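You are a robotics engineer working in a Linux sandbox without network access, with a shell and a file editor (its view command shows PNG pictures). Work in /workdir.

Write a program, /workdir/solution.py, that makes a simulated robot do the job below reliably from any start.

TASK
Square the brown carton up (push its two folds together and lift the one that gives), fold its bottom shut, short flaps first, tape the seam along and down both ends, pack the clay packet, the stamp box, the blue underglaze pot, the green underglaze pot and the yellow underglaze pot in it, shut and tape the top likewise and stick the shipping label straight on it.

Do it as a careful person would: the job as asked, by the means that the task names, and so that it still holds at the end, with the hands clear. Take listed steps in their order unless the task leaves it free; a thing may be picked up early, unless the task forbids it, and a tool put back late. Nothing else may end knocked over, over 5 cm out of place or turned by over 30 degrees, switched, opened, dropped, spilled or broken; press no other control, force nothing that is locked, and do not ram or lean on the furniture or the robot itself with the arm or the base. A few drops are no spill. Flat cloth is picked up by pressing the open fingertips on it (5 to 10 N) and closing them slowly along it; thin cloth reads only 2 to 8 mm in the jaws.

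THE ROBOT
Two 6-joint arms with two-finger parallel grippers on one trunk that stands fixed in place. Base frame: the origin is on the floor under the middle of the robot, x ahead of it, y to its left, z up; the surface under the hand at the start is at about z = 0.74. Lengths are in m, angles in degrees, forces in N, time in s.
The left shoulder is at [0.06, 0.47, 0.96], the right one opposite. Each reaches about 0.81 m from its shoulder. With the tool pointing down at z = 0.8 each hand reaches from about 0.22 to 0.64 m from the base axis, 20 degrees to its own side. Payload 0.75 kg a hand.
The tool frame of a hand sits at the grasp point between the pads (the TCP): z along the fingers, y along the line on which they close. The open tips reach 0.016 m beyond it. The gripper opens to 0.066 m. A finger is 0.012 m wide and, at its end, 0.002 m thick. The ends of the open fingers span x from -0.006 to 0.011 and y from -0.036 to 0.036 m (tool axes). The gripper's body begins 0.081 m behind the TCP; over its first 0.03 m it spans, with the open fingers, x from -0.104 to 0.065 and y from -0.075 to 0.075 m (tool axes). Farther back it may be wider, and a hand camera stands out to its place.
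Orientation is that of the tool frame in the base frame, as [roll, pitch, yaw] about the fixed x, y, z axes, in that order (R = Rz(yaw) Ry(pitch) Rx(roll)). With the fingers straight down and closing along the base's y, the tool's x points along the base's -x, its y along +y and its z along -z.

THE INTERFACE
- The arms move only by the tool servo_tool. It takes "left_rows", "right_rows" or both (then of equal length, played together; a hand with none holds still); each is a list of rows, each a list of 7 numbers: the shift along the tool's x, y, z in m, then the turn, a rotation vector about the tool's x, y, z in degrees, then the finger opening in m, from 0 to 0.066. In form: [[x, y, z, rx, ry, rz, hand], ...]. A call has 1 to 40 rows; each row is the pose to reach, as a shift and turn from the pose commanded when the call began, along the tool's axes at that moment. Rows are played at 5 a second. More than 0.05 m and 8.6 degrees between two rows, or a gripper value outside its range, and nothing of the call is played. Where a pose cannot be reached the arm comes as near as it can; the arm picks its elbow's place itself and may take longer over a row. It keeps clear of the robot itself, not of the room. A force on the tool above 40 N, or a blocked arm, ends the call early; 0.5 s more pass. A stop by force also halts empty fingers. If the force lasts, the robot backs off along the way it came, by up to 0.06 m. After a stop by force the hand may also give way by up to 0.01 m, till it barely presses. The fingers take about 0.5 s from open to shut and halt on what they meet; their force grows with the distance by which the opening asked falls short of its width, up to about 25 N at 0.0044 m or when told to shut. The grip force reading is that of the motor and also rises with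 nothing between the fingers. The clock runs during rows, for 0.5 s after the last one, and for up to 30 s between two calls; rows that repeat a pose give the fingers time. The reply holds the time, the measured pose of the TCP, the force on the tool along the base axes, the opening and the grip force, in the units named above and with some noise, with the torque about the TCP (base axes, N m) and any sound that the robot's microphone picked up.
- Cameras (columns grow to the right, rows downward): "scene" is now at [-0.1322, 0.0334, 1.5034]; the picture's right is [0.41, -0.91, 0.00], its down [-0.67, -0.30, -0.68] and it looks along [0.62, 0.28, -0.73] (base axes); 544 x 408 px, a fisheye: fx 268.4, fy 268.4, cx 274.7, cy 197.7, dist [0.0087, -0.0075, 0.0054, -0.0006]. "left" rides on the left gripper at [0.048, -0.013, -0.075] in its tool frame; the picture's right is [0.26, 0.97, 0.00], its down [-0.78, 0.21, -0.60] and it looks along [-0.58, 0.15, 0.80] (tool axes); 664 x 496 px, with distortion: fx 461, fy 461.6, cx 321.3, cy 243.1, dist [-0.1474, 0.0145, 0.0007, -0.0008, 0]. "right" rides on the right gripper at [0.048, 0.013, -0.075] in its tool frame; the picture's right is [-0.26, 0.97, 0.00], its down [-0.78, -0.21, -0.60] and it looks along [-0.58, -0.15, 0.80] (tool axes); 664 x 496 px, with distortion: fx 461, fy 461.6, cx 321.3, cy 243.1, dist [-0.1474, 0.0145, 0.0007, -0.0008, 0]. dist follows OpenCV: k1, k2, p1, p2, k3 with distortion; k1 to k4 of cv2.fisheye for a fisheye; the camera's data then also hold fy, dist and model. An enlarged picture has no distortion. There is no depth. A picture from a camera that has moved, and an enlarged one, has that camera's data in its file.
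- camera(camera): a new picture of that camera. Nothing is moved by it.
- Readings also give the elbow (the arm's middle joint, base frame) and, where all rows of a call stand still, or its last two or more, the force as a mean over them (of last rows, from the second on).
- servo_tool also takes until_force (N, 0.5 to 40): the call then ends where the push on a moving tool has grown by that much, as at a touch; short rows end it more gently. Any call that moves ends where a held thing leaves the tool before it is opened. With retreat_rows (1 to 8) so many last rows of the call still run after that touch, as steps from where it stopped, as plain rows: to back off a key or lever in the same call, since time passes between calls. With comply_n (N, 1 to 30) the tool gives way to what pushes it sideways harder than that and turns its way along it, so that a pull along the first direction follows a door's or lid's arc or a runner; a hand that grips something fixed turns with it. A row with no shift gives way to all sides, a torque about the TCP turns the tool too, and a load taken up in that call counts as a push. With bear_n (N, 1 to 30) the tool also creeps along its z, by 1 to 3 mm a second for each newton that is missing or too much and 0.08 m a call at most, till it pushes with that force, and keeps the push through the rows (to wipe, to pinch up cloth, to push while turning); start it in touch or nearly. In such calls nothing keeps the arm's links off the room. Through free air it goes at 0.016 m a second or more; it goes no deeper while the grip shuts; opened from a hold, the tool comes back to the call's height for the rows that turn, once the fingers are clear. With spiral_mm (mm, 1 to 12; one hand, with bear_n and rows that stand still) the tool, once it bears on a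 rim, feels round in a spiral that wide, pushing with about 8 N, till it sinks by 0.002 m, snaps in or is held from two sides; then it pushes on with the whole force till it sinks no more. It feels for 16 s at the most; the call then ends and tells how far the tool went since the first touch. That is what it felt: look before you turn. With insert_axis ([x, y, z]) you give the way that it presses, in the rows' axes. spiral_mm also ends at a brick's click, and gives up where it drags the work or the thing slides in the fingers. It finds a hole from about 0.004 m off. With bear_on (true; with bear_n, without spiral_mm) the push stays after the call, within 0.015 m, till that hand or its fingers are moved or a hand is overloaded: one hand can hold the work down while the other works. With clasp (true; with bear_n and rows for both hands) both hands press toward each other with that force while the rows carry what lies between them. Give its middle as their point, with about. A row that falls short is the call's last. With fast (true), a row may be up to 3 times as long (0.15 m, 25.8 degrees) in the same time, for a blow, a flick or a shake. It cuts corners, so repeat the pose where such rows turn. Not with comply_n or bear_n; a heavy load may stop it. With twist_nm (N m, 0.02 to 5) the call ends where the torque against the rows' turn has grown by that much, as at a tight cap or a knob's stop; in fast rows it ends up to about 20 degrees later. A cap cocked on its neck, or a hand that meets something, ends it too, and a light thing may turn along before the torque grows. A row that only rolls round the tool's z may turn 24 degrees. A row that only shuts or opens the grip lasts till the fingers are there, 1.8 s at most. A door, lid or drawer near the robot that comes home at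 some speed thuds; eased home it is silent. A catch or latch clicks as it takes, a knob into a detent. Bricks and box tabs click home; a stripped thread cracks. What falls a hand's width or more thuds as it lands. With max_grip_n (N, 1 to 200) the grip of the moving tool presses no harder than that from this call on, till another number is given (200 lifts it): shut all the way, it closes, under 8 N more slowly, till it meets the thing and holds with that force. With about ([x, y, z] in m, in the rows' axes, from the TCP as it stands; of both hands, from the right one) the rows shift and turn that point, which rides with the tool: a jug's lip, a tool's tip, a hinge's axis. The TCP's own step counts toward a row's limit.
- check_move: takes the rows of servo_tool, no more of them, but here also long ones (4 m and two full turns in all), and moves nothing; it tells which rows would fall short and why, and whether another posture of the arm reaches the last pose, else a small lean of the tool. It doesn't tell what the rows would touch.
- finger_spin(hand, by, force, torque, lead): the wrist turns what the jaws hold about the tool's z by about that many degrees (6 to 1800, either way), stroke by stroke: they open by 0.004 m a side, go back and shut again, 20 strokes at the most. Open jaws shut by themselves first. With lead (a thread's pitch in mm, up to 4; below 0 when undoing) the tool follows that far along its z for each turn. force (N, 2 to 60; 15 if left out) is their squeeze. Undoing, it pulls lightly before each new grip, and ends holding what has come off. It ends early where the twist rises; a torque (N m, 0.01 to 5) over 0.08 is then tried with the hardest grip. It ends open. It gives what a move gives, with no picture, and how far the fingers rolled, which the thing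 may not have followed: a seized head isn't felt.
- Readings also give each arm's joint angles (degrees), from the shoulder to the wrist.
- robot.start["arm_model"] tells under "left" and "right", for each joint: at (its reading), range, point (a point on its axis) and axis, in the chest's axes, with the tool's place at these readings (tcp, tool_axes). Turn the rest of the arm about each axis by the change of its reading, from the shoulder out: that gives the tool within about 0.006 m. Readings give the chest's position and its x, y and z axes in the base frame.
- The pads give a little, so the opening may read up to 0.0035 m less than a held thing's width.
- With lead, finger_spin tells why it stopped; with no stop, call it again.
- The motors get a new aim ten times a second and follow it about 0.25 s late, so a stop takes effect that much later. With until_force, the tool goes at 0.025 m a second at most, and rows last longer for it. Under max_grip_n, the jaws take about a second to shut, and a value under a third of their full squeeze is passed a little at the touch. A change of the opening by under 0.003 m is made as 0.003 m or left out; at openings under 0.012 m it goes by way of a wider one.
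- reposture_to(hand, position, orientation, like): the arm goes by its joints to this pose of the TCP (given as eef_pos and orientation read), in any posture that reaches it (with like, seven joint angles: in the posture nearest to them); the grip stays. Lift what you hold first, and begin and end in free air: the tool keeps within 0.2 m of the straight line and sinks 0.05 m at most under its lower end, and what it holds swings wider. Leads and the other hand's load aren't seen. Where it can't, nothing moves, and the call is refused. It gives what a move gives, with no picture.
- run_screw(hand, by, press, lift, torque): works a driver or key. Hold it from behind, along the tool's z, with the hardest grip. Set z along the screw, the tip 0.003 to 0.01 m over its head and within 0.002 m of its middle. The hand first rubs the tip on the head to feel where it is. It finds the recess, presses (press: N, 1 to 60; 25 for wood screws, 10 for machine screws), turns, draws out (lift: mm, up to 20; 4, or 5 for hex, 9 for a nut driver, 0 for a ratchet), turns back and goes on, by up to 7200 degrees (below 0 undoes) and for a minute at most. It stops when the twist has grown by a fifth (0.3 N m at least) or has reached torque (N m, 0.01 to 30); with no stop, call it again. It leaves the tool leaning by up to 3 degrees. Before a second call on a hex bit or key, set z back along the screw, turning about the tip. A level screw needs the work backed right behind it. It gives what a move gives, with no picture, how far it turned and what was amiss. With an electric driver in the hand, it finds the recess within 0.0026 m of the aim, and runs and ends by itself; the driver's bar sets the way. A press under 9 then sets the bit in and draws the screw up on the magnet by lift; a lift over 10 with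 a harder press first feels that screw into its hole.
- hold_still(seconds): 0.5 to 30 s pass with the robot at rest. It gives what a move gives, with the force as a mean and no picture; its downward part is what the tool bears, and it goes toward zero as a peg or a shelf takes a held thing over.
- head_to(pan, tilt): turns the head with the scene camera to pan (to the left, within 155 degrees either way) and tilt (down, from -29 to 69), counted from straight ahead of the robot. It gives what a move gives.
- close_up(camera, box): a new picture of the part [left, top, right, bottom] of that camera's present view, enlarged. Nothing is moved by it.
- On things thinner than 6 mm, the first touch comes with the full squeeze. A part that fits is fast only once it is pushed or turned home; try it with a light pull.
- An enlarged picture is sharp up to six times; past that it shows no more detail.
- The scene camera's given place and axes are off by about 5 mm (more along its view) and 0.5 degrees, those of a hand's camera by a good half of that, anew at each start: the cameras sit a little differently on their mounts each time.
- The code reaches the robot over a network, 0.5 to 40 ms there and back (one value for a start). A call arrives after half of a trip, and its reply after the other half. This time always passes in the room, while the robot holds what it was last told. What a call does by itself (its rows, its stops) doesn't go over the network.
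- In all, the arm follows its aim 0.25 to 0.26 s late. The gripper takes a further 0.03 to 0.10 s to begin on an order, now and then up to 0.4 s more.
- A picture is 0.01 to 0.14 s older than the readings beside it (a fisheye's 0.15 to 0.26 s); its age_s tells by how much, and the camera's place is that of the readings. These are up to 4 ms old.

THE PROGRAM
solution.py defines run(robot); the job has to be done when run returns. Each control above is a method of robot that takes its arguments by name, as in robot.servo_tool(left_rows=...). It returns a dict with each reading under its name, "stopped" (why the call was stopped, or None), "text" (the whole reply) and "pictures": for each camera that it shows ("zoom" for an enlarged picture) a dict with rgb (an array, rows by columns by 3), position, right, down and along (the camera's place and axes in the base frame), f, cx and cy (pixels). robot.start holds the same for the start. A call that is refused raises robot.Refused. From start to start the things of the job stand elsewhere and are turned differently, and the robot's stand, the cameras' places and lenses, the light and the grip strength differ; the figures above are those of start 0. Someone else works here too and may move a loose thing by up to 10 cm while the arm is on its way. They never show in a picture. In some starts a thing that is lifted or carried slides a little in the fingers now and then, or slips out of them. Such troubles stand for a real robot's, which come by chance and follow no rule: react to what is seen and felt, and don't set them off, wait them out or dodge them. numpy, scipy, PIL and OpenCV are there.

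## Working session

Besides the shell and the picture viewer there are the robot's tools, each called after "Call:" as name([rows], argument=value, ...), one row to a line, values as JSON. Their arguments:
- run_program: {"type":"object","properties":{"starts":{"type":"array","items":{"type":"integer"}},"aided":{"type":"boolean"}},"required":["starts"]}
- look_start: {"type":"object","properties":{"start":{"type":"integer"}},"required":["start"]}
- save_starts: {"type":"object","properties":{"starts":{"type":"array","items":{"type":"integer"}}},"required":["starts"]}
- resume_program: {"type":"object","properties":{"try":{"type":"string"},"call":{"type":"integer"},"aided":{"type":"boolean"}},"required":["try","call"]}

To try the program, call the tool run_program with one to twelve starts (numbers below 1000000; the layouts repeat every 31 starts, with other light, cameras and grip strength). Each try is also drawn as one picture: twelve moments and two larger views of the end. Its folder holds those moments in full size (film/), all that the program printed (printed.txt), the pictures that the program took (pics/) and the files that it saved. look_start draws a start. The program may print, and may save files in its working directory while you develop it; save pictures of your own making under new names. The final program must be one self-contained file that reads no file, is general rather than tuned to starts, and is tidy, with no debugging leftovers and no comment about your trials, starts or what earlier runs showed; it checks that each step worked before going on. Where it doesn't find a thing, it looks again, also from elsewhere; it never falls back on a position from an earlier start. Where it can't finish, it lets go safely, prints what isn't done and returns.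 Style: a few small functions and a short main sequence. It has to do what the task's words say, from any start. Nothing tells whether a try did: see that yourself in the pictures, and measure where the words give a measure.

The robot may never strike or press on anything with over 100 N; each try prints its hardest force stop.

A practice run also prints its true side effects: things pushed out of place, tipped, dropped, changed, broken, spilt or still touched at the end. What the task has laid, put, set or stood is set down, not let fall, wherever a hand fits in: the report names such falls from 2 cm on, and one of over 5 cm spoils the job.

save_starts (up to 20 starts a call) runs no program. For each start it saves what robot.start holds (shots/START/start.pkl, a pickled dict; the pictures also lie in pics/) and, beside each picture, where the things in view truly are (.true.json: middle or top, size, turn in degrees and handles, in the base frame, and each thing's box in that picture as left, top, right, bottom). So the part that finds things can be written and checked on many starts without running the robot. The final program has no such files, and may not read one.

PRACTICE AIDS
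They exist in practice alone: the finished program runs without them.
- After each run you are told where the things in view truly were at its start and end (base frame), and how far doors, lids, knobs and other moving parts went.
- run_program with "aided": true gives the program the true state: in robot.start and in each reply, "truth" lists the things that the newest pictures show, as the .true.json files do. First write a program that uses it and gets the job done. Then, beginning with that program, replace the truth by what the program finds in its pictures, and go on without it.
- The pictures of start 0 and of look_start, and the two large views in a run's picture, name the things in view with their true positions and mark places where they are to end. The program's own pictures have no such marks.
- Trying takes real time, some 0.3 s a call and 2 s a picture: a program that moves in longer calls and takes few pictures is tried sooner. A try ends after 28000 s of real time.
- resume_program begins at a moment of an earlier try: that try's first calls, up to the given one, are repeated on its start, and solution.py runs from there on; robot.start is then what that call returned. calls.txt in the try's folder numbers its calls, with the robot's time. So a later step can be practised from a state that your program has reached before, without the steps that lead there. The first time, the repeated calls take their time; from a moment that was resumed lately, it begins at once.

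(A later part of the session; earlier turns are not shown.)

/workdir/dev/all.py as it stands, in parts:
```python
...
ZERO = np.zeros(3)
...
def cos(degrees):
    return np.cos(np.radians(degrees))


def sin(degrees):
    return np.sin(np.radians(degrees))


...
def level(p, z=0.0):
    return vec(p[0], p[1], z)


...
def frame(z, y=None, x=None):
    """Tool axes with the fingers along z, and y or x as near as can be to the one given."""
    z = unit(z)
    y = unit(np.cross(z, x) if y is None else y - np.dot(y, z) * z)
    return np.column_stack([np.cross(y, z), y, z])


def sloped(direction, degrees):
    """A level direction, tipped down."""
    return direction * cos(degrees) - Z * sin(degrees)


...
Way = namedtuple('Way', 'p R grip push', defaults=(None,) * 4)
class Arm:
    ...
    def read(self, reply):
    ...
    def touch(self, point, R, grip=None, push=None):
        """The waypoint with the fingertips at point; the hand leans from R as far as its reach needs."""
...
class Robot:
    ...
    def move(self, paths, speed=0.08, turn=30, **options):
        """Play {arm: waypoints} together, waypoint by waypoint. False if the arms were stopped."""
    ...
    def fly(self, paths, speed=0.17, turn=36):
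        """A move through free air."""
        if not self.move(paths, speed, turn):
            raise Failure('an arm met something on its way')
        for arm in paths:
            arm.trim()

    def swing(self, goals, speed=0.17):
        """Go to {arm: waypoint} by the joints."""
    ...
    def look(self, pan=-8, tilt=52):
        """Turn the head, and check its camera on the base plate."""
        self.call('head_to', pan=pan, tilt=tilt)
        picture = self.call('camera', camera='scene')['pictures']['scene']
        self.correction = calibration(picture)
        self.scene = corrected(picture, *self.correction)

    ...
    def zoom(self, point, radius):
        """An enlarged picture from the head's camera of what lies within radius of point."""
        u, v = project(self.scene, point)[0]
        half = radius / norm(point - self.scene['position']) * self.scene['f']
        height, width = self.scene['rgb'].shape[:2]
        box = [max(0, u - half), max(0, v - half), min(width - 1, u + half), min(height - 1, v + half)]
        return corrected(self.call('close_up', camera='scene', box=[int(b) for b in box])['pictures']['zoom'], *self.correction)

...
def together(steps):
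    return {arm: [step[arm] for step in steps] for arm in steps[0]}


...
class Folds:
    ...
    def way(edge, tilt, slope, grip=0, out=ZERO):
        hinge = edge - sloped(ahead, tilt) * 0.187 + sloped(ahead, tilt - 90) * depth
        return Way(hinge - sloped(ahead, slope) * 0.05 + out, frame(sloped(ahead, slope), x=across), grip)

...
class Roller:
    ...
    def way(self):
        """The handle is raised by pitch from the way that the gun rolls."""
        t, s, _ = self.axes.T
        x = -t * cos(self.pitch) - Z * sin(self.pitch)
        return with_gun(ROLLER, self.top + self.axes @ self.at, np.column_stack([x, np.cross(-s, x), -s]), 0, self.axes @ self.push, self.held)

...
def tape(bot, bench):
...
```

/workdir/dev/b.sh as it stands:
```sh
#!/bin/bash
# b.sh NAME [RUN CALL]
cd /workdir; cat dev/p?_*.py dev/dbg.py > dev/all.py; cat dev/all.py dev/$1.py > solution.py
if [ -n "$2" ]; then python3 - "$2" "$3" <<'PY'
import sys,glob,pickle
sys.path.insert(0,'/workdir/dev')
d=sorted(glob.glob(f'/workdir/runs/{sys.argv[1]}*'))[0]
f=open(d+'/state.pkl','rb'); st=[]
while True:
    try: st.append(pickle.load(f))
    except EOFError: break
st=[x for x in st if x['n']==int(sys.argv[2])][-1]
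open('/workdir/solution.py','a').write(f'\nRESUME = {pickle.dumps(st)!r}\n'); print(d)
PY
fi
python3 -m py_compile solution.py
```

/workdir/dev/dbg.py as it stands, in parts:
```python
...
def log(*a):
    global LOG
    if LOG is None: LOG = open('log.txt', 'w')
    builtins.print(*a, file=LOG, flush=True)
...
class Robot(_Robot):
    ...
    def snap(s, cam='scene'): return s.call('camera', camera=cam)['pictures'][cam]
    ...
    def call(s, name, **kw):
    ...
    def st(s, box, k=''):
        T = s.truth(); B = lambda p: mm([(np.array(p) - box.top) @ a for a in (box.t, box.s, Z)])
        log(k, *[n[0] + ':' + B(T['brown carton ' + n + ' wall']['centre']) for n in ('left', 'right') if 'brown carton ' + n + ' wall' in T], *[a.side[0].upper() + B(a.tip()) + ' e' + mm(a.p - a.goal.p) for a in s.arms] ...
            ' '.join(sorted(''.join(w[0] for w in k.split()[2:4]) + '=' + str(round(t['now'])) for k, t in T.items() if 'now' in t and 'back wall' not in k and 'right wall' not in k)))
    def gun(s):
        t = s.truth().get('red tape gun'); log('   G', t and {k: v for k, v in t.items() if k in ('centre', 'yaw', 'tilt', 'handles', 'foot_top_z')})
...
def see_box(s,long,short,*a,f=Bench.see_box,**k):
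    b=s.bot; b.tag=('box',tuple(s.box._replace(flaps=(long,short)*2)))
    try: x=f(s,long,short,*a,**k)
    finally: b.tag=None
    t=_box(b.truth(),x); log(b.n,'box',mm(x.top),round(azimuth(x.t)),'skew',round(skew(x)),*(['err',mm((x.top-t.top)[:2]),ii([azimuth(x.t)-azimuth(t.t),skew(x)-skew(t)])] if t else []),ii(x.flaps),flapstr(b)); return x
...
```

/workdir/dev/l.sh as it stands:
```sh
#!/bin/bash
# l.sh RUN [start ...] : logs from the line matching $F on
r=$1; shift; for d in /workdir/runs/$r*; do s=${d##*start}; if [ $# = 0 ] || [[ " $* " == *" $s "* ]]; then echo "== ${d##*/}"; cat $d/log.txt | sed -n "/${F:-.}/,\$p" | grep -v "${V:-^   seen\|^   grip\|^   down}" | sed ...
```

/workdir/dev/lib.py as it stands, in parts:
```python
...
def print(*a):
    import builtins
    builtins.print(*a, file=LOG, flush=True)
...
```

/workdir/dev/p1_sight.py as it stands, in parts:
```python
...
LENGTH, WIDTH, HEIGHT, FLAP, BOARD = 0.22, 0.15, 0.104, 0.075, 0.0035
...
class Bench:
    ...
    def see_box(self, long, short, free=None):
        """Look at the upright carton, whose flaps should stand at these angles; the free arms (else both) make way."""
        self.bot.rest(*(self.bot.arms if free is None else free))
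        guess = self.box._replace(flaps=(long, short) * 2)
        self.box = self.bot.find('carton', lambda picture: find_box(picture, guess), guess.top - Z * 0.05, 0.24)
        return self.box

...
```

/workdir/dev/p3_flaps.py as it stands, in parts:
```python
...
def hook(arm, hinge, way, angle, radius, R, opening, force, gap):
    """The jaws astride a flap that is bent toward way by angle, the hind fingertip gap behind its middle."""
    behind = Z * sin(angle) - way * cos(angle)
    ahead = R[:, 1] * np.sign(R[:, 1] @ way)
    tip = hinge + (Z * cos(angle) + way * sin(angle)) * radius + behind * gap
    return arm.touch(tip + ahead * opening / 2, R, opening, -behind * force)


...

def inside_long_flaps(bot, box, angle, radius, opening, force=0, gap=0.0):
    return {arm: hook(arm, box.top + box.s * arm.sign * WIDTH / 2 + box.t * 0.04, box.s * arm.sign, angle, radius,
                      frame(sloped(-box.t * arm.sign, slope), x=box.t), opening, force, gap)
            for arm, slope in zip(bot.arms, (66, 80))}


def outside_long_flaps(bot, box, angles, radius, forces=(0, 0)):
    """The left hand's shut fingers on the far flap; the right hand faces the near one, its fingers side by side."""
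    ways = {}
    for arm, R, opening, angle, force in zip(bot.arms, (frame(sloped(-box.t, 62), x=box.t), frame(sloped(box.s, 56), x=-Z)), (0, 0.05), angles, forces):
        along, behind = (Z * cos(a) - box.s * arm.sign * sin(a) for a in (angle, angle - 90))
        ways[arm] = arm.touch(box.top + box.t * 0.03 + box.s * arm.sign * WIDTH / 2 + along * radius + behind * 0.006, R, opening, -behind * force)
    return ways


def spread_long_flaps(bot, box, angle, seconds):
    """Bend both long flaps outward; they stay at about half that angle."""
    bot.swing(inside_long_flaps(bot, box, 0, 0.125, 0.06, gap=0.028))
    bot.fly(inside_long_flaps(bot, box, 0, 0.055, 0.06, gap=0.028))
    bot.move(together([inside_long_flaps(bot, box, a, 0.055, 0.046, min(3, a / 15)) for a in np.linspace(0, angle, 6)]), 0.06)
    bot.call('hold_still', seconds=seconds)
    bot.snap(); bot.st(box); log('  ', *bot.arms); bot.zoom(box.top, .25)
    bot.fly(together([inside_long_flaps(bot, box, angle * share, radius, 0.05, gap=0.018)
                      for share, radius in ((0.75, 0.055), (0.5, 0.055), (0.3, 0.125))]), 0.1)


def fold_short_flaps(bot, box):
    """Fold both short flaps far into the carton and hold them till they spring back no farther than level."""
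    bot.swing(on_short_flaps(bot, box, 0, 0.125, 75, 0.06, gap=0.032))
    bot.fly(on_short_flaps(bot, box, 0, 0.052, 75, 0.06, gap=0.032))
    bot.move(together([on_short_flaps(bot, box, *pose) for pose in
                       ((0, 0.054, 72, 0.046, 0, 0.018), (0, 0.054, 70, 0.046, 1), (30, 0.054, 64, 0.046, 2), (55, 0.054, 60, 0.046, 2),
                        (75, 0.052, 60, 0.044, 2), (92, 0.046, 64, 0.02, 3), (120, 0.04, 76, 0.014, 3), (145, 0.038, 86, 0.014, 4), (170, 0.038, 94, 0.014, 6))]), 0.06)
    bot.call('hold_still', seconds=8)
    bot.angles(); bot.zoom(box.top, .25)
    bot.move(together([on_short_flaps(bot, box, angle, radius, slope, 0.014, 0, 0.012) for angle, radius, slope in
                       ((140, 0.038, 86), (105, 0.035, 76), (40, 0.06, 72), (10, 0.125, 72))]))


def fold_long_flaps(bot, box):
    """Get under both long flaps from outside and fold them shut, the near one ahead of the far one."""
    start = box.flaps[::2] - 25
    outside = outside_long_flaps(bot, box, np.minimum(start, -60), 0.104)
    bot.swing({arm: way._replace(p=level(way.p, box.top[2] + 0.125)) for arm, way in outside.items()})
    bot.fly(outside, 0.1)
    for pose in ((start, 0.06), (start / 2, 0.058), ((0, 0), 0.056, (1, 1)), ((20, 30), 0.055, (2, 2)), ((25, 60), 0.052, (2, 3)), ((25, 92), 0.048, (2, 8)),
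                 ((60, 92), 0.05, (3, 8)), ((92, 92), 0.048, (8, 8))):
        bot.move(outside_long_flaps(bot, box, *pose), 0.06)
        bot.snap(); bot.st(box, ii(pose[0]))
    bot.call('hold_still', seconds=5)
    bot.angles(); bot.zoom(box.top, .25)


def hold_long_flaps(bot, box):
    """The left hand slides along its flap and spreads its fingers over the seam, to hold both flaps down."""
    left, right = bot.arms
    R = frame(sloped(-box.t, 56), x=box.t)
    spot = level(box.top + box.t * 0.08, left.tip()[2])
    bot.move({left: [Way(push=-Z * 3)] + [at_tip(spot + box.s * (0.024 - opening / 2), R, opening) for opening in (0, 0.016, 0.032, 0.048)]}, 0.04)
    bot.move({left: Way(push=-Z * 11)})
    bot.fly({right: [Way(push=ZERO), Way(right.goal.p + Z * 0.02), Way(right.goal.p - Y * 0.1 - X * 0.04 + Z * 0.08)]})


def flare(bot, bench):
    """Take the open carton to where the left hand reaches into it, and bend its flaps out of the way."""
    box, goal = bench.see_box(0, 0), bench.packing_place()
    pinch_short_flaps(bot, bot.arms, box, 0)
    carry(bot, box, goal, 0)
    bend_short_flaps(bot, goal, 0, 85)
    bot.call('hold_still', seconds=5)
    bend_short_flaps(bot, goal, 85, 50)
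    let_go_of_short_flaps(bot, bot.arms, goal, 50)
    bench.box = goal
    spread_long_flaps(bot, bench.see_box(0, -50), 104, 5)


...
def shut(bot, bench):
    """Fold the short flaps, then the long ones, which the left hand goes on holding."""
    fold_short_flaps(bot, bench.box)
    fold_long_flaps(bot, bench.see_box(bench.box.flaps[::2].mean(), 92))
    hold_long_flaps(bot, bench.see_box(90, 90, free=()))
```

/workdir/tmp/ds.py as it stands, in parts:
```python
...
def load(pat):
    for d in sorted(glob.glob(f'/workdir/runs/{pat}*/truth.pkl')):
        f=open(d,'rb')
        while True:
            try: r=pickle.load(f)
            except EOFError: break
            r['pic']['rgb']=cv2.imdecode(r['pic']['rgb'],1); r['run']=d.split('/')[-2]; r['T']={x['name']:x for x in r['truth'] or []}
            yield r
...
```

View /workdir/tmp/m.png

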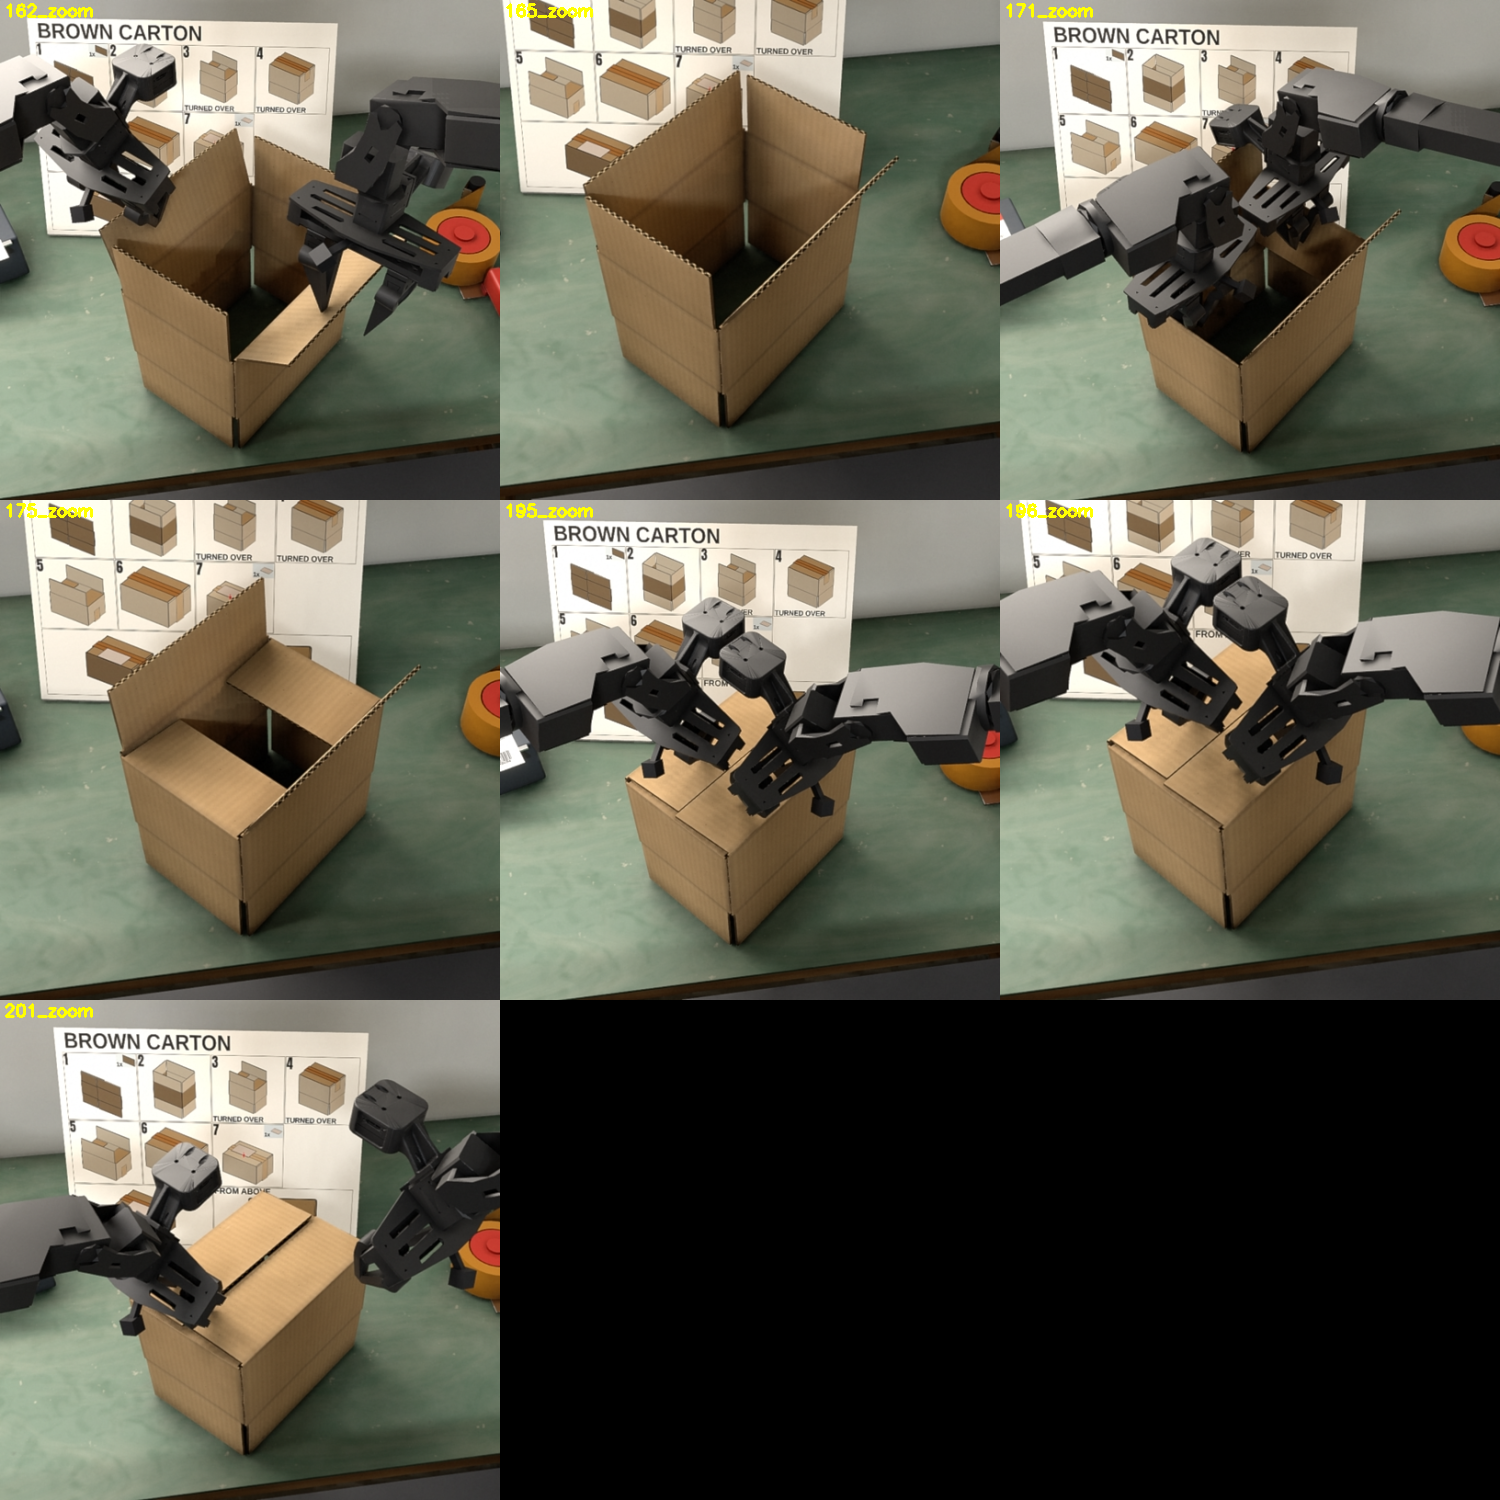

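```bash
cd /workdir
python3 - <<'E'
p='dev/p3_flaps.py'; s=open(p).read()
a=s.index('def inside_long_flaps'); b=s.index('def fold_short_flaps')
s=s[:a]+'''def inside_long_flaps(bot, box, angle, radius, opening, force=0, gap=0.0):
    return {arm: hook(arm, box.top + box.s * arm.sign * WIDTH / 2 + box.t * 0.04, box.s * arm.sign, angle, radius,
                      frame(sloped(-box.t * arm.sign, slope), x=box.t), opening, force, gap)
            for arm, slope in zip(bot.arms, (66, 80))}


def outside_long_flaps(bot, box, angles, radius, forces=(0, 0)):
    """The left hand's shut fingers on the far flap; the right hand faces the near one, its fingers side by side."""
    ways = {}
    for arm, R, opening, angle, force in zip(bot.arms, (frame(sloped(-box.t, 63), x=box.t), frame(sloped(box.s, 56), x=-Z)), (0, 0.06), angles, forces):
        along, behind = (Z * cos(a) - box.s * arm.sign * sin(a) for a in (angle, angle - 90))
        ways[arm] = arm.touch(box.top + (box.t * 0.01 + box.s * WIDTH / 2) * arm.sign + along * radius + behind * 0.006, R, opening, -behind * force)
    return ways


def spread_long_flaps(bot, box, angle, seconds):
    """Bend both long flaps outward; they stay at about half that angle."""
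    bot.swing(inside_long_flaps(bot, box, 0, 0.125, 0.06, gap=0.028))
    bot.fly(inside_long_flaps(bot, box, 0, 0.056, 0.06, gap=0.028))
    bot.move(together([inside_long_flaps(bot, box, a, 0.056, 0.048, np.interp(a, (0, 10, 50, 90), (0, 7, 8, 7))) for a in (0, *np.linspace(10, angle, 5))]), 0.06)
    bot.call('hold_still', seconds=seconds)
    bot.snap(); bot.st(box); log('  ', *bot.arms); bot.zoom(box.top, .25)
    bot.fly(together([inside_long_flaps(bot, box, angle * share, radius, 0.05, force, gap)
                      for share, radius, force, gap in ((0.75, 0.056, 3, 0.006), (0.5, 0.056, 0, 0.018), (0.3, 0.125, 0, 0.018))]), 0.1)


'''+s[b:]
a=s.index('def fold_long_flaps'); b=s.index('def flare')
s=s[:a]+'''def fold_long_flaps(bot, box):
    """Get under both long flaps from outside and fold them shut, the near one ahead of the far one."""
    start = box.flaps[::2] - 25
    outside = outside_long_flaps(bot, box, np.minimum(start, -60), 0.104)
    bot.swing({arm: way._replace(p=level(way.p, box.top[2] + 0.125)) for arm, way in outside.items()})
    bot.fly(outside, 0.1)
    bot.move(together([outside_long_flaps(bot, box, *pose) for pose in (
        (start, 0.06), (start / 2, 0.058, (1, 1)), ((0, 0), 0.056, (4, 4)), ((20, 30), 0.055, (5, 5)), ((25, 60), 0.052, (5, 5)),
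        ((25, 92), 0.048, (5, 9)), ((60, 92), 0.05, (5, 9)), ((92, 92), 0.048, (8, 9)))]), 0.06)
    bot.call('hold_still', seconds=6)
    bot.snap(); bot.st(box, 'folded')
    bot.move({bot.left: [outside_long_flaps(bot, box, (angle, 92), radius)[bot.left] for angle, radius in ((75, 0.05), (35, 0.055), (0, 0.12))]})


def hold_long_flaps(bot, box):
    """The left hand comes down astride the seam and holds both flaps shut; the right one is then free."""
    left, right = bot.arms
    R = frame(sloped(-box.t, 56), x=box.t)
    ways = [hook(left, box.top + box.s * WIDTH / 2 + box.t * 0.08, -box.s, angle, radius, R, 0.048, force, gap)
            for angle, radius, force, gap in ((20, 0.11, 0, 0.01), (40, 0.056, 0, 0.01), (65, 0.052, 1, 0.004), (90, 0.051, 5, 0.004), (90, 0.051, 11, 0.004))]
    bot.fly({left: ways[0]})
    bot.fly({left: ways[1]}, 0.08)
    bot.move({left: ways[2:]}, 0.05)
    bot.fly({right: [Way(push=ZERO), Way(right.goal.p + Z * 0.02), Way(right.goal.p - box.s * 0.12 + Z * 0.1)]})


'''+s[b:]
s=s.replace("hold_long_flaps(bot, bench.see_box(90, 90, free=()))","hold_long_flaps(bot, bench.see_box((55, 90), 90, free=()))")
open(p,'w').write(s)
p='dev/p1_sight.py'; s=open(p).read()
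s=s.replace("guess = self.box._replace(flaps=(long, short) * 2)","far, near = np.broadcast_to(long, 2)\n        guess = self.box._replace(flaps=(far, short, near, short))")
open(p,'w').write(s)
p='dev/dbg.py'; s=open(p).read()
s=s.replace("b.tag=('box',tuple(s.box._replace(flaps=(long,short)*2)))","L=np.broadcast_to(long,2); b.tag=('box',tuple(s.box._replace(flaps=(L[0],short,L[1],short))))")
open(p,'w').write(s)
p='dev/p3_flaps.py'; s=open(p).read()
s=s.replace("bench.see_box(bench.box.flaps[::2].mean(), 92)","bench.see_box(bench.box.flaps[::2], 92)")
open(p,'w').write(s)
E
cat > dev/e20.py <<'E'
def main(b):
    b.quiet=True; B=b.bench
    spread_long_flaps(b,B.box,50,1)
    B.see_box(-25,0)
    shut(b,B)
    b.snap(); b.st(B.box,'held'); b.zoom(B.box.top,.25)
    log('## tape',b.n)
    tape(b,B)
E
dev/b.sh e20 078_start7 124
```

```text
/workdir/runs/078_start7
```

Call:
resume_program(try="078_start7", call=124, aided=true)

```text
start 7: the program ran to its end; ended at 371 s after 58 calls; force stops 0; side effects: carton back bottom is still touched; carton front bottom is still touched; tape gun is still touched; picture: runs/081_start7/film.png
truly, at the start (base frame, m): brown carton middle [0.389, -0.075, 0.742], turned -76.0 degrees; clay packet middle [0.453, 0.282, 0.759], turned 64.0 degrees; brown carton inside top [0.341, -0.086, 0.818], turned -76.0 degrees; stamp box middle [0.468, 0.152, 0.756], turned 127.0 degrees; blue underglaze pot middle [0.366, 0.25, 0.763], turned 90.0 degrees; green underglaze pot middle [0.338, 0.158, 0.763], turned 139.0 degrees; yellow underglaze pot middle [0.325, 0.318, 0.763], turned -26.0 degrees; shipping label middle [0.59, 0.271, 0.815], turned -68.0 degrees; brown carton left bottom flap middle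 [0.294, -0.061, 0.748], turned to 0.0 degrees (shut 90.0, open 0.0); brown carton left wall middle [0.381, -0.04, 0.748], turned to 2.0 degrees (shut 90.0, open 0.0); brown carton front bottom flap middle [0.298, -0.097, 0.742], turned to 0.0 degrees (shut 90.0, open 0.0); brown carton left top flap middle [0.468, -0.019, 0.748], turned to 0.0 degrees (shut 90.0, open 0.0); brown carton back wall middle [0.424, -0.22, 0.751], turned to 178.0 degrees (shut 90.0, open 0.0); brown carton back bottom flap middle [0.333, -0.242, 0.751], turned to 0.0 degrees (shut 90.0, open 0.0); brown carton front top flap middle [0.48, -0.053, 0.742], turned to 0.0 degrees (shut 90.0, open 0.0); brown carton back top flap middle [0.515, -0.198, 0.751], turned to 0.0 degrees (shut 90.0, open 0.0)
truly, at the end (base frame, m): brown carton middle [0.36, -0.071, 0.871], turned -52.0 degrees; clay packet middle [0.272, 0.449, 0.759], turned 88.0 degrees; brown carton inside top [0.421, -0.023, 0.921], turned -52.0 degrees; stamp box middle [0.375, 0.449, 0.756], turned 88.0 degrees; blue underglaze pot middle [0.332, 0.538, 0.763], turned 90.0 degrees; green underglaze pot middle [0.394, 0.539, 0.763], turned 139.0 degrees; yellow underglaze pot middle [0.273, 0.539, 0.763], turned -26.0 degrees; shipping label middle [0.59, 0.271, 0.815], turned -68.0 degrees; brown carton left bottom flap middle [0.376, 0.034, 0.913], turned to 105.2 degrees (shut 90.0, open 0.0); brown carton left wall middle [0.354, 0.063, 0.871], turned to 88.5 degrees (shut 90.0, open 0.0); red tape gun middle [0.544, -0.188, 0.99], turned 114.0 degrees; brown carton back bottom flap middle [0.454, -0.003, 0.927], turned to 89.8 degrees (shut 90.0, open 0.0); brown carton front bottom flap middle [0.391, -0.047, 0.926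], turned to 90.9 degrees (shut 90.0, open 0.0); brown carton back wall middle [0.484, 0.021, 0.871], turned to 91.5 degrees (shut 90.0, open 0.0); brown carton right bottom flap middle [0.468, -0.083, 0.919], turned to 96.7 degrees (shut 90.0, open 0.0); brown carton left top flap middle [0.354, 0.063, 0.781], turned to -0.0 degrees (shut 90.0, open 0.0)
truly, parts that move: brown carton left bottom flap turns from 90 (shut) to 0 (open) degrees: 0 at the start, -1 to 161.8 on the way, 105.2 at the end; brown carton left wall turns from 90 (shut) to 0 (open) degrees: 2 at the start, 2 to 91.3 on the way, 88.5 at the end; brown carton front bottom flap turns from 90 (shut) to 0 (open) degrees: 0 at the start, -49.9 to 90.9 on the way, 90.9 at the end; brown carton left top flap turns from 90 (shut) to 0 (open) degrees: 0 at the start, 0 to 0 on the way, -0 at the end; brown carton back wall turns from 90 (shut) to 0 (open) degrees: 178 at the start, 88.7 to 178 on the way, 91.5 at the end; brown carton back bottom flap turns from 90 (shut) to 0 (open) degrees: 0 at the start, -4.8 to 90.6 on the way, 89.8 at the end; brown carton front top flap turns from 90 (shut) to 0 (open) degrees: 0 at the start, -1.4 to 1.2 on the way, 1.2 at the end; brown carton back top flap turns from 90 (shut) to 0 (open) degrees: 0 at the start, 0 to 2.2 on the way, 0.6 at the end
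```

```bash
cd /workdir; dev/l.sh 081; ls runs/081_start7/pics | grep zoom.png | tr '\n' ' '
```

```text
== 081_start7
 l:130,103,-56 r:-85,39,-56 L42,175,31 e21,24,-5 R40,-149,28 e-5,-5,-8 bb=-4 bt=1 fb=-31 lb=-1 lw=90 rb=1
   L p480,69,972 e21,24,-5 r1,1,3 f1,-1,1 w48 | R p262,-169,971 e-5,-5,-8 r-1,1,0 f2,3,1 w48 |
   score 0.163 -5,1,-28,0
133 box 417,-26,927 124 skew -5 -5,1,-28,0 fb=-31
   T bb=-5 bw=94 lb=162 lw=86 rb=160 rw=86 ('348,-62,871', -56.0, 90) ('412,-19,921', -56.0, None)
   score 0.116 -8,110,-28,105
141 box 415,-26,927 123 skew -4 err -2,1 0,-1 -8,110,-28,105 fb=-31 rb=107
folded l:109,-6,-56 r:-114,25,-56 L8,44,9 e14,10,5 R-4,-28,9 e-4,3,5 bb=91 fb=91 ft=-1 lb=98 lw=88 rb=97
   score 0.122 53,88,83,85
148 box 423,-23,927 127 skew -2 err -1,0 -1,-1 53,88,83,85 bb=52 fb=91 lb=98 rb=97
held l:111,-7,-56 L78,1,10 e4,2,6 R0,-155,103 e1,0,-1 bb=90 fb=91 ft=1 lb=105 lw=88 rb=97
## tape 154
   gun 397,-441,769 2 0,0,0 -11
   gun grip R p430,-448,766 e-2,-1,-1 r0,0,0 f-2,0,2 w25 |
   score 0.143 91,93,92,93
164 box 422,-24,927 128 skew -3 err -1,0 0,-1 91,93,92,93 bb=90 fb=91 lb=105 rb=97
straighten 49 49
-70,0,50 100 true -67,2,38 be 101 read -70,5,50 w 0.0217 l:111,-5,-60 lb=105 rb=97
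-160,0,50 104 true -158,6,38 be 105 read -164,9,49 w 0.0217 l:111,-5,-60 lb=105 rb=97
-160,0,-40 108 true -152,8,-56 be 110 read -161,11,-46 w 0.0217 l:111,-5,-60 lb=105 rb=97
-154,0,-40 108 true -128,6,-54 be 112 read -137,10,-45 w 0.0217 l:111,-5,-60 lb=105 rb=97
-148,0,-40 108 true -125,8,-53 be 112 read -135,10,-44 w 0.0217 l:110,-5,-60 lb=105 rb=97
-142,0,-40 108 true -126,6,-54 be 111 read -134,10,-44 w 0.0217 l:110,-5,-60 lb=105 rb=97
-136,0,-40 108 true -125,9,-55 be 111 read -132,10,-44 w 0.0217 l:110,-5,-60 lb=105 rb=97
-130,0,-40 108 true -125,6,-57 be 110 read -130,10,-45 w 0.0217 l:110,-5,-60 lb=105 rb=97
-124,0,-40 108 true -125,9,-59 be 108 read -127,10,-45 w 0.022 l:110,-5,-60 lb=105 rb=97
-118,0,-40 108 true -126,7,-61 be 107 read -124,9,-46 w 0.022 l:110,-5,-60 lb=105 rb=97
-112,0,-40 108 true -125,7,-63 be 106 read -122,9,-46 w 0.022 l:110,-5,-60 lb=105 rb=97
-106,0,-40 108 true -127,11,-67 be 104 read -117,9,-46 w 0.0225 l:110,-5,-60 lb=105 rb=97
-100,0,-40 108 true -126,12,-68 be 103 read -113,9,-46 w 0.0227 l:110,-5,-60 lb=105 rb=97
-94,0,-40 108 true -127,12,-69 be 102 read -113,9,-46 w 0.0227 l:110,-5,-60 lb=105 rb=97
-88,0,-40 108 true -125,12,-68 be 102 read -111,10,-46 w 0.023 l:110,-5,-60 lb=105 rb=97
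FAILURE the tape does not take [('main', 1633), ('tape', 1309), ('roll_tape', 1268), ('anchor', 1244)]
156_zoom.png 162_zoom.png 165_zoom.png 171_zoom.png 175_zoom.png 183_zoom.png 189_zoom.png 190_zoom.png 200_zoom.png 202_zoom.png 
```

```bash
cd /workdir; for r in 047 048 063 064 065; do echo "#### $r"; cat runs/${r}_*/log.txt | cut -c1-150 | grep -n -B7 -A3 -m1 "rip"; done; echo; cat dev/x10_ok.py | head -60
```

```text
#### 047
1-start true -127,18,-51 be 111 read -122,10,-51 w 0.0217 f -9,6,-4 l:109,1,-60 bb=85 fb=90 ft=4 lb=94 lt=0 lw=89 rb=94
2:   ! 95 heard: rip
3-(-0.122, -0.05, 112) true -128,9,-60 be 110 read -112,-2,-52 w 0.0224 f -9,7,-3 l:109,1,-60 bb=85 fb=90 ft=4 lb=94 lt=0 lw=89 rb=94
4-   ! 96 heard: rip
5-(-0.122, -0.0, 110) true -124,12,-7 be 109 read -110,-2,-1 w 0.0226 f -6,1,-8 l:110,0,-60 bb=85 fb=90 ft=4 lb=94 lt=0 lw=89 rb=94
#### 048
1--16
2:   ! 90 heard: rip
3-(-0.122, -0.045, 108, 6) true -127,9,-54 be 106 read -112,0,-47 w 0.0224 l:109,9,-60 bb=85 bt=-2 fb=90 lb=94 lt=0 lw=89 rb=94
4-   ! 91 heard: rip, rip
5-(-0.106, 0.018, 100, 0, 8) true -104,6,11 be 100 read -105,-3,10 w 0.0217 l:110,8,-60 bb=89 bt=-2 fb=90 lb=94 lt=0 lw=88 rb=94
#### 063
1- l:109,1,-57 r:-114,0,-57 L76,20,5 e17,10,2 R-96,-36,71 e1,-2,-8 bb=90 bt=90 fb=90 ft=87 lb=90 lt=91 lw=88 rt=94
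2--70,-14,50 100 true -68,5,46 be 101 read -70,-12,47 w 0.0217 l:109,-1,-57
3--160,-14,50 104 true -164,4,48 be 104 read -163,-14,50 w 0.0217 l:109,-1,-57
4--160,-14,-40 108 true -166,6,-45 be 108 read -161,-10,-39 w 0.0217 l:109,-1,-57
5--145,-14,-40 108 true -147,3,-50 be 109 read -144,-12,-44 w 0.0217 l:109,-1,-57
6:   ! 315 heard: rip
7--144,-14,-40 108 true -129,6,-48 be 110 read -122,-11,-41 w 0.0219 l:109,-1,-57
8--122,-14,-40 108 true -128,8,-53 be 106 read -112,-11,-41 w 0.0224 l:109,-1,-57
9--112,-14,-40 108 true -128,7,-56 be 104 read -105,-11,-40 w 0.023 l:109,-1,-57
#### 064
#### 065

def main(b):
    L,R=b.arms; b.look(-12,48); box=box_at(vec(.398,-.076,.931),139); b.mem['box']=tuple(box); t=box.t
    b.quiet=True; rep(b,box,'start')
    def go(tt,z,be,ft,fz,sp=.04): b.move({R:[gw(box,tt,z,be,t*ft+Z*fz,-.004)]},sp); rep(b,box,(tt,z,be))
    go(-.122,-.05,112,6,0); go(-.122,-.0,110,6,1); go(-.122,.02,106,3,1); go(-.116,.032,102,2,1); go(-.106,.032,100,1,0); go(-.106,.018,100,0,-8); b.zoom(box.top-t*.1,.1)
    go(-.085,.018,95,2,-8); go(-.085,.03,95,0,0); go(-.06,.03,90,0,0); go(-.06,.018,90,0,-8); go(-.05,.018,88,2,-8);  go(-.05,.03,88,0,0); go(-.015,.03,85,0,0); go(-.015,.018,85,0,-8); go(0,.018,80,2,-8)
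    RL=frame(sloped(heading(-80),50),x=-X)
    b.fly({L:[Way(push=ZERO),Way(L.goal.p+Z*.03+t*.02),Way(L.goal.p+Z*.05+t*.06+box.s*.12),L.touch(box.top+box.s*.2+Z*.05,RL,0)]}); rep(b,box,'left off'); b.zoom(box.top-t*.05,.13)
    go(.05,.018,60,2,-7); go(.09,.018,40,2,-6)
    b.fly({L:L.touch(box.top-t*.02+Z*.04,RL)}); b.move({L:L.touch(box.top-t*.02+Z*.003,RL,0,-Z*12)},.04); rep(b,box,'L')
    go(.11,.02,28,2,-5); go(.118,.018,22,0,-4); go(.124,.012,20,-3,-3); go(.126,0,20,-6,-2); go(.126,-.02,20,-6,-2); go(.126,-.04,20,-6,-2)
    for be in(28,36,44,52): go(.126,-.04,be,-5,0)
    go(.17,-.03,50,0,0); go(.17,.06,70,0,0); b.move({L:[Way(push=ZERO),Way(L.goal.p+Z*.03)]}); b.fly({R:Way(R.goal.p-box.s*.25+Z*.05),L:Way(L.goal.p+Z*.1+Y*.15,push=ZERO)}); b.zoom(box.top,.17); b.zoom(box.top+t*.11,.1); b.angles()
```

```bash
cd /workdir; cat runs/064_*/log.txt | cut -c1-130 | head -24; cat runs/065_*/log.txt | cut -c1-130 | head -24; cat runs/047_*/log.txt | cut -c1-150 | sed -n 1,60p
```

```text
-70,-13,50 100 true -70,7,46 be 101 read -71,-10,47 w 0.0217 l:109,-1,-57
-160,-13,50 104 true -163,6,48 be 105 read -163,-12,49 w 0.0217 l:109,-1,-57
-160,-13,-40 108 true -166,5,-44 be 108 read -162,-9,-38 w 0.0217 l:109,-1,-57
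-145,-13,-40 108 true -147,4,-50 be 109 read -143,-11,-44 w 0.0217 l:109,-1,-57
-143,-13,-40 108 true -128,7,-46 be 110 read -124,-8,-41 w 0.0217 l:109,-1,-57
-124,-13,-40 108 true -127,7,-48 be 109 read -122,-8,-42 w 0.0217 l:109,-1,-57
-122,-13,-40 108 true -127,6,-48 be 109 read -121,-9,-41 w 0.0217 l:109,-1,-57
-122,-13,-15 108 true -129,8,-26 be 108 read -120,-10,-19 w 0.0219 l:109,-1,-57
-122,-13,-8 108 true -127,10,-17 be 108 read -121,-10,-12 w 0.0219 l:109,-1,-57
-122,-13,-1 108 true -128,10,-12 be 107 read -121,-10,-5 w 0.0219 l:109,-1,-57
-122,-13,6 108 true -128,9,-4 be 108 read -121,-10,2 w 0.0219 l:109,-1,-57
-122,-13,13 108 true -123,13,7 be 108 read -116,-9,13 w 0.0219 l:109,-1,-57
-122,-13,20 108 true -116,12,15 be 109 read -109,-10,20 w 0.0219 l:109,-1,-57
-110,-13,20 102 true -115,13,14 be 102 read -110,-10,17 w 0.0219 l:109,-1,-57
-110,-13,17 102 true -117,16,10 be 101 read -115,-11,12 w 0.0217 l:109,-1,-57
-110,-13,12 102 true -126,18,4 be 100 read -121,-11,8 w 0.0217 l:109,-1,-57
-110,-13,8 102 true -128,10,-8 be 100 read -124,-16,-4 w 0.0217 l:109,-1,-57
-110,-13,-4 102 true -126,10,-18 be 100 read -123,-16,-15 w 0.0217 l:109,-1,-57
-110,-13,-15 102 true -126,11,-30 be 100 read -122,-16,-26 w 0.0217 l:109,-1,-57
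-110,-13,-26 102 true -126,11,-41 be 100 read -122,-15,-36 w 0.0217 l:109,-1,-57
FAILURE the roller does not meet the carton [('main', 756), ('roll_tape', 560), ('bear', 533)]
-70,-54,50 100 true -70,9,53 be 101 read -70,-51,48 w 0.0217 l:109,-1,-57
-160,-54,50 104 true -169,4,52 be 103 read -163,-54,49 w 0.0217 l:109,-1,-57
-160,-54,-40 108 true -171,5,-40 be 107 read -162,-51,-39 w 0.0217 l:109,-1,-57
-154,-54,-40 108 true -144,6,-43 be 110 read -137,-51,-41 w 0.0217 l:109,-1,-57
-148,-54,-40 108 true -139,5,-43 be 110 read -130,-52,-40 w 0.0217 l:109,-1,-57
-142,-54,-40 108 true -132,4,-42 be 110 read -124,-51,-40 w 0.0217 l:109,-1,-57
-136,-54,-40 108 true -129,5,-42 be 109 read -120,-51,-39 w 0.0217 l:109,-1,-57
-130,-54,-40 108 true -127,5,-42 be 109 read -120,-50,-40 w 0.0217 l:109,-1,-57
-124,-54,-40 108 true -128,5,-43 be 109 read -119,-50,-40 w 0.0217 l:109,-1,-57
-118,-54,-40 108 true -128,5,-43 be 108 read -116,-50,-40 w 0.0217 l:109,-1,-57
-112,-54,-40 108 true -128,6,-44 be 107 read -115,-49,-40 w 0.0219 l:109,-1,-57
-106,-54,-40 108 true -128,8,-45 be 105 read -112,-49,-40 w 0.0219 l:109,-1,-57
-100,-54,-40 108 true -129,5,-47 be 104 read -109,-49,-40 w 0.022 l:109,-1,-57
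-94,-54,-40 108 true -129,5,-49 be 103 read -106,-48,-40 w 0.0222 l:109,-1,-57
-88,-54,-40 108 true -127,6,-50 be 102 read -102,-48,-40 w 0.0226 l:109,-1,-57
FAILURE the tape does not take [('main', 767), ('roll_tape', 567), ('anchor', 544)]
start true -127,18,-51 be 111 read -122,10,-51 w 0.0217 f -9,6,-4 l:109,1,-60 bb=85 fb=90 ft=4 lb=94 lt=0 lw=89 rb=94
   ! 95 heard: rip
(-0.122, -0.05, 112) true -128,9,-60 be 110 read -112,-2,-52 w 0.0224 f -9,7,-3 l:109,1,-60 bb=85 fb=90 ft=4 lb=94 lt=0 lw=89 rb=94
   ! 96 heard: rip
(-0.122, -0.0, 110) true -124,12,-7 be 109 read -110,-2,-1 w 0.0226 f -6,1,-8 l:110,0,-60 bb=85 fb=90 ft=4 lb=94 lt=0 lw=89 rb=94
(-0.122, 0.02, 106) true -116,13,18 be 106 read -106,-1,20 w 0.0222 f -1,1,-7 l:110,0,-60 bb=85 fb=90 ft=4 lb=94 lt=0 lw=89 rb=94
(-0.116, 0.032, 102) true -104,15,32 be 104 read -101,-1,31 w 0.0219 f -4,4,-2 l:110,0,-60 bb=85 fb=90 ft=4 lb=94 lt=0 lw=89 rb=94
(-0.106, 0.032, 100) true -102,12,29 be 101 read -98,-3,29 w 0.0219 f -5,7,-2 l:110,0,-60 bb=85 fb=90 ft=4 lb=94 lt=0 lw=89 rb=94
   ! 100 heard: rip
(-0.106, 0.018, 100) true -104,6,11 be 100 read -106,-6,9 w 0.0217 f -3,4,4 l:111,-1,-60 bb=90 fb=90 ft=4 lb=94 lt=0 lw=88 rb=94
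   ! 102 heard: rip
(-0.085, 0.018, 95) true -71,8,11 be 98 read -74,-6,8 w 0.0217 f -3,5,3 l:111,-1,-60 bb=90 bt=-2 fb=90 lb=95 lt=0 lw=88 rb=94
(-0.085, 0.03, 95) true -76,8,26 be 97 read -79,-5,24 w 0.0217 f 0,0,-6 l:111,-1,-60 bb=90 bt=-2 fb=90 lb=95 lt=0 lw=88 rb=94
(-0.06, 0.03, 90) true -53,9,30 be 92 read -59,-4,27 w 0.0217 f -3,7,-1 l:111,-1,-60 bb=90 bt=-2 fb=90 lb=95 lt=0 lw=88 rb=94
   ! 105 heard: rip
(-0.06, 0.018, 90) true -57,5,10 be 91 read -60,-8,9 w 0.0217 f -1,5,3 l:111,-1,-60 bb=89 bt=-2 fb=90 lb=95 lt=0 lw=88 rb=94
   ! 106 heard: rip
(-0.05, 0.018, 88) true -33,8,11 be 91 read -39,-6,8 w 0.0217 f -3,4,3 l:111,-1,-60 bb=89 bt=-2 fb=90 lb=95 lt=0 lw=88 rb=94
(-0.05, 0.03, 88) true -38,7,27 be 90 read -45,-6,24 w 0.0217 f 1,-1,-6 l:111,-1,-60 bb=89 bt=-2 fb=90 lb=95 lt=0 lw=88 rb=94
(-0.015, 0.03, 85) true -4,10,29 be 88 read -14,-4,27 w 0.0217 f -2,8,-2 l:111,-1,-60 bb=89 bt=-2 fb=90 lb=95 lt=0 lw=88 rb=94
   ! 109 heard: rip
(-0.015, 0.018, 85) true -6,5,10 be 87 read -15,-8,9 w 0.0217 f -1,5,4 l:111,-1,-60 bb=89 bt=-2 fb=90 lb=95 lt=0 lw=88 rb=94
   ! 110 heard: rip
(0, 0.018, 80) true 24,4,11 be 84 read 13,-8,10 w 0.0217 f 0,-1,1 l:111,-1,-60 bb=89 bt=-2 fb=90 lb=95 lt=0 lw=88 rb=94
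left off true 24,5,11 be 84 read 13,-8,10 w 0.0217 f -1,-1,1 l:111,1,-60 r:-113,7,-60 bb=90 bt=-1 fb=90 lb=95 lw=88 rb=94
   ! 113 heard: rip, rip
(0.05, 0.018, 60) true 71,7,10 be 64 read 59,-2,17 w 0.0217 f -2,-3,3 l:110,2,-60 r:-113,8,-60 bb=90 fb=90 lb=95 lw=88 rb=94
   ! 114 heard: rip, rip
(0.09, 0.018, 40) true 99,6,8 be 41 read 99,-1,15 w 0.022 f -6,-4,1 l:110,2,-60 r:-113,8,-60 bb=90 fb=90 lb=95 lw=88 rb=94
L true 101,7,8 be 42 read 100,-2,14 w 0.022 f -4,-3,1 l:110,0,-60 r:-113,6,-60 bb=90 fb=90 ft=4 lb=94 lw=88 rb=94
(0.11, 0.02, 28) true 129,2,-13 be 34 read 125,-8,-2 w 0.0217 f -7,-5,-5 l:109,-1,-60 r:-114,4,-60 bb=90 fb=90 ft=4 lb=94 lw=88 rb=94
(0.118, 0.018, 22) true 126,3,-11 be 26 read 123,-7,1 w 0.0217 f -7,-6,-5 l:109,-1,-60 r:-114,4,-60 bb=90 fb=90 ft=4 lb=94 lw=88 rb=94
(0.124, 0.012, 20) true 125,6,-14 be 24 read 122,-4,0 w 0.0217 f -5,-5,-4 l:109,-1,-60 r:-114,4,-60 bb=90 fb=90 ft=4 lb=94 lw=88 rb=94
   ! 120 heard: rip
(0.126, 0, 20) true 124,7,-23 be 23 read 121,-4,-7 w 0.0219 f 3,0,-2 l:109,-2,-60 r:-115,5,-60 bb=90 fb=90 ft=4 lb=94 lw=88 rb=94
(0.126, -0.02, 20) true 124,5,-42 be 23 read 120,-4,-25 w 0.0219 f 5,-1,-2 l:109,-2,-60 r:-115,5,-60 bb=90 fb=90 ft=4 lb=94 lw=88 rb=94
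   ! 122 heard: rip
(0.126, -0.04, 20) true 124,5,-62 be 23 read 120,-4,-45 w 0.0219 f 4,0,-2 l:109,-2,-60 r:-115,5,-60 bb=90 fb=90 ft=4 lb=94 lw=88 rb=94
(0.126, -0.04, 28) true 125,5,-66 be 31 read 115,-4,-44 w 0.022 f 11,6,-5 l:109,-2,-60 r:-115,5,-60 bb=90 fb=90 ft=4 lb=94 lw=88 rb=94
(0.126, -0.04, 36) true 125,5,-64 be 39 read 112,-3,-43 w 0.022 f 11,7,-5 l:109,-2,-60 r:-115,5,-60 bb=90 fb=90 ft=4 lb=94 lw=88 rb=94
(0.126, -0.04, 44) true 124,4,-61 be 47 read 109,-4,-43 w 0.022 f 9,7,-5 l:109,-2,-60 r:-115,5,-60 bb=90 fb=90 ft=4 lb=95 lw=88 rb=94
   ! 126 heard: snap
(0.126, -0.04, 52) true 130,4,-59 be 55 read 109,-4,-42 w 0.022 f 8,7,-4 l:108,-1,-60 r:-115,5,-60 bb=90 fb=90 ft=4 lb=95 lw=88 rb=94
(0.17, -0.03, 50) true 189,5,-46 be 56 read 169,-5,-31 w 0.022 f -6,-6,-6 l:108,-1,-60 r:-115,5,-60 bb=90 fb=90 ft=4 lb=95 lw=88 rb=94
(0.17, 0.06, 70) true 184,9,46 be 73 read 169,-4,53 w 0.0219 f 1,2,-6 l:108,-1,-60 r:-115,5,-60 bb=90 fb=90 ft=4 lb=95 lw=88 rb=94
   T bb=89 bw=92 fb=90 lb=95 lt=0 lw=88 rb=94 rw=88 ('353,-134,871', -39.0, 90) ('401,-74,921', -39.0, None)
```

```bash
cd /workdir; ls runs/081_start7/film; tail -32 runs/081_start7/calls.txt | cut -c1-150 | head -20; cat > dev/e21.py <<'E'
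def main(b):
    b.quiet=True; B=b.bench; box=B.box
    log({k:v for k,v in b.api.start.items() if 'finger_force' in k or 'width' in k})
    b.look(-20,50)
    b.zoom(box.top-box.t*.12-Z*.02,.12); b.zoom(box.top-box.t*.15+Z*.08,.22); b.snap('right'); b.gun()
    log(b.right, b.right.R, b.last.get('right_finger_force'))
E
python3 - <<'E'
import pickle
f=open('/workdir/runs/081_start7/state.pkl','rb'); n=[]
while True:
    try: n.append(pickle.load(f)['n'])
    except EOFError: break
print(n[-30:])
E
```

```text
00_256s.png
01_265s.png
02_283s.png
03_283s.png
04_298s.png
05_318s.png
06_318s.png
07_331s.png
08_352s.png
09_352s.png
10_358s.png
11_371s.png
151 328.3 s servo_tool
152 330.6 s servo_tool
153 330.6 s camera
154 330.7 s close_up
155 330.7 s close_up
156 336.2 s servo_tool
157 337.4 s servo_tool
158 338.7 s servo_tool
159 340.6 s servo_tool
160 344.2 s servo_tool
161 345.6 s servo_tool
162 347.3 s servo_tool
163 352.1 s servo_tool
164 352.1 s close_up
165 357.7 s servo_tool
166 357.7 s close_up
167 357.7 s camera
168 358.9 s servo_tool
169 360.4 s servo_tool
170 362.1 s servo_tool
[153, 154, 155, 156, 157, 158, 159, 160, 161, 162, 163, 164, 165, 166, 167, 168, 169, 170, 171, 172, 173, 174, 175, 176, 177, 178, 179, 180, 181, 182]
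```

```bash
cd /workdir; dev/b.sh e21 081_start7 176
```

```text
/workdir/runs/081_start7
```

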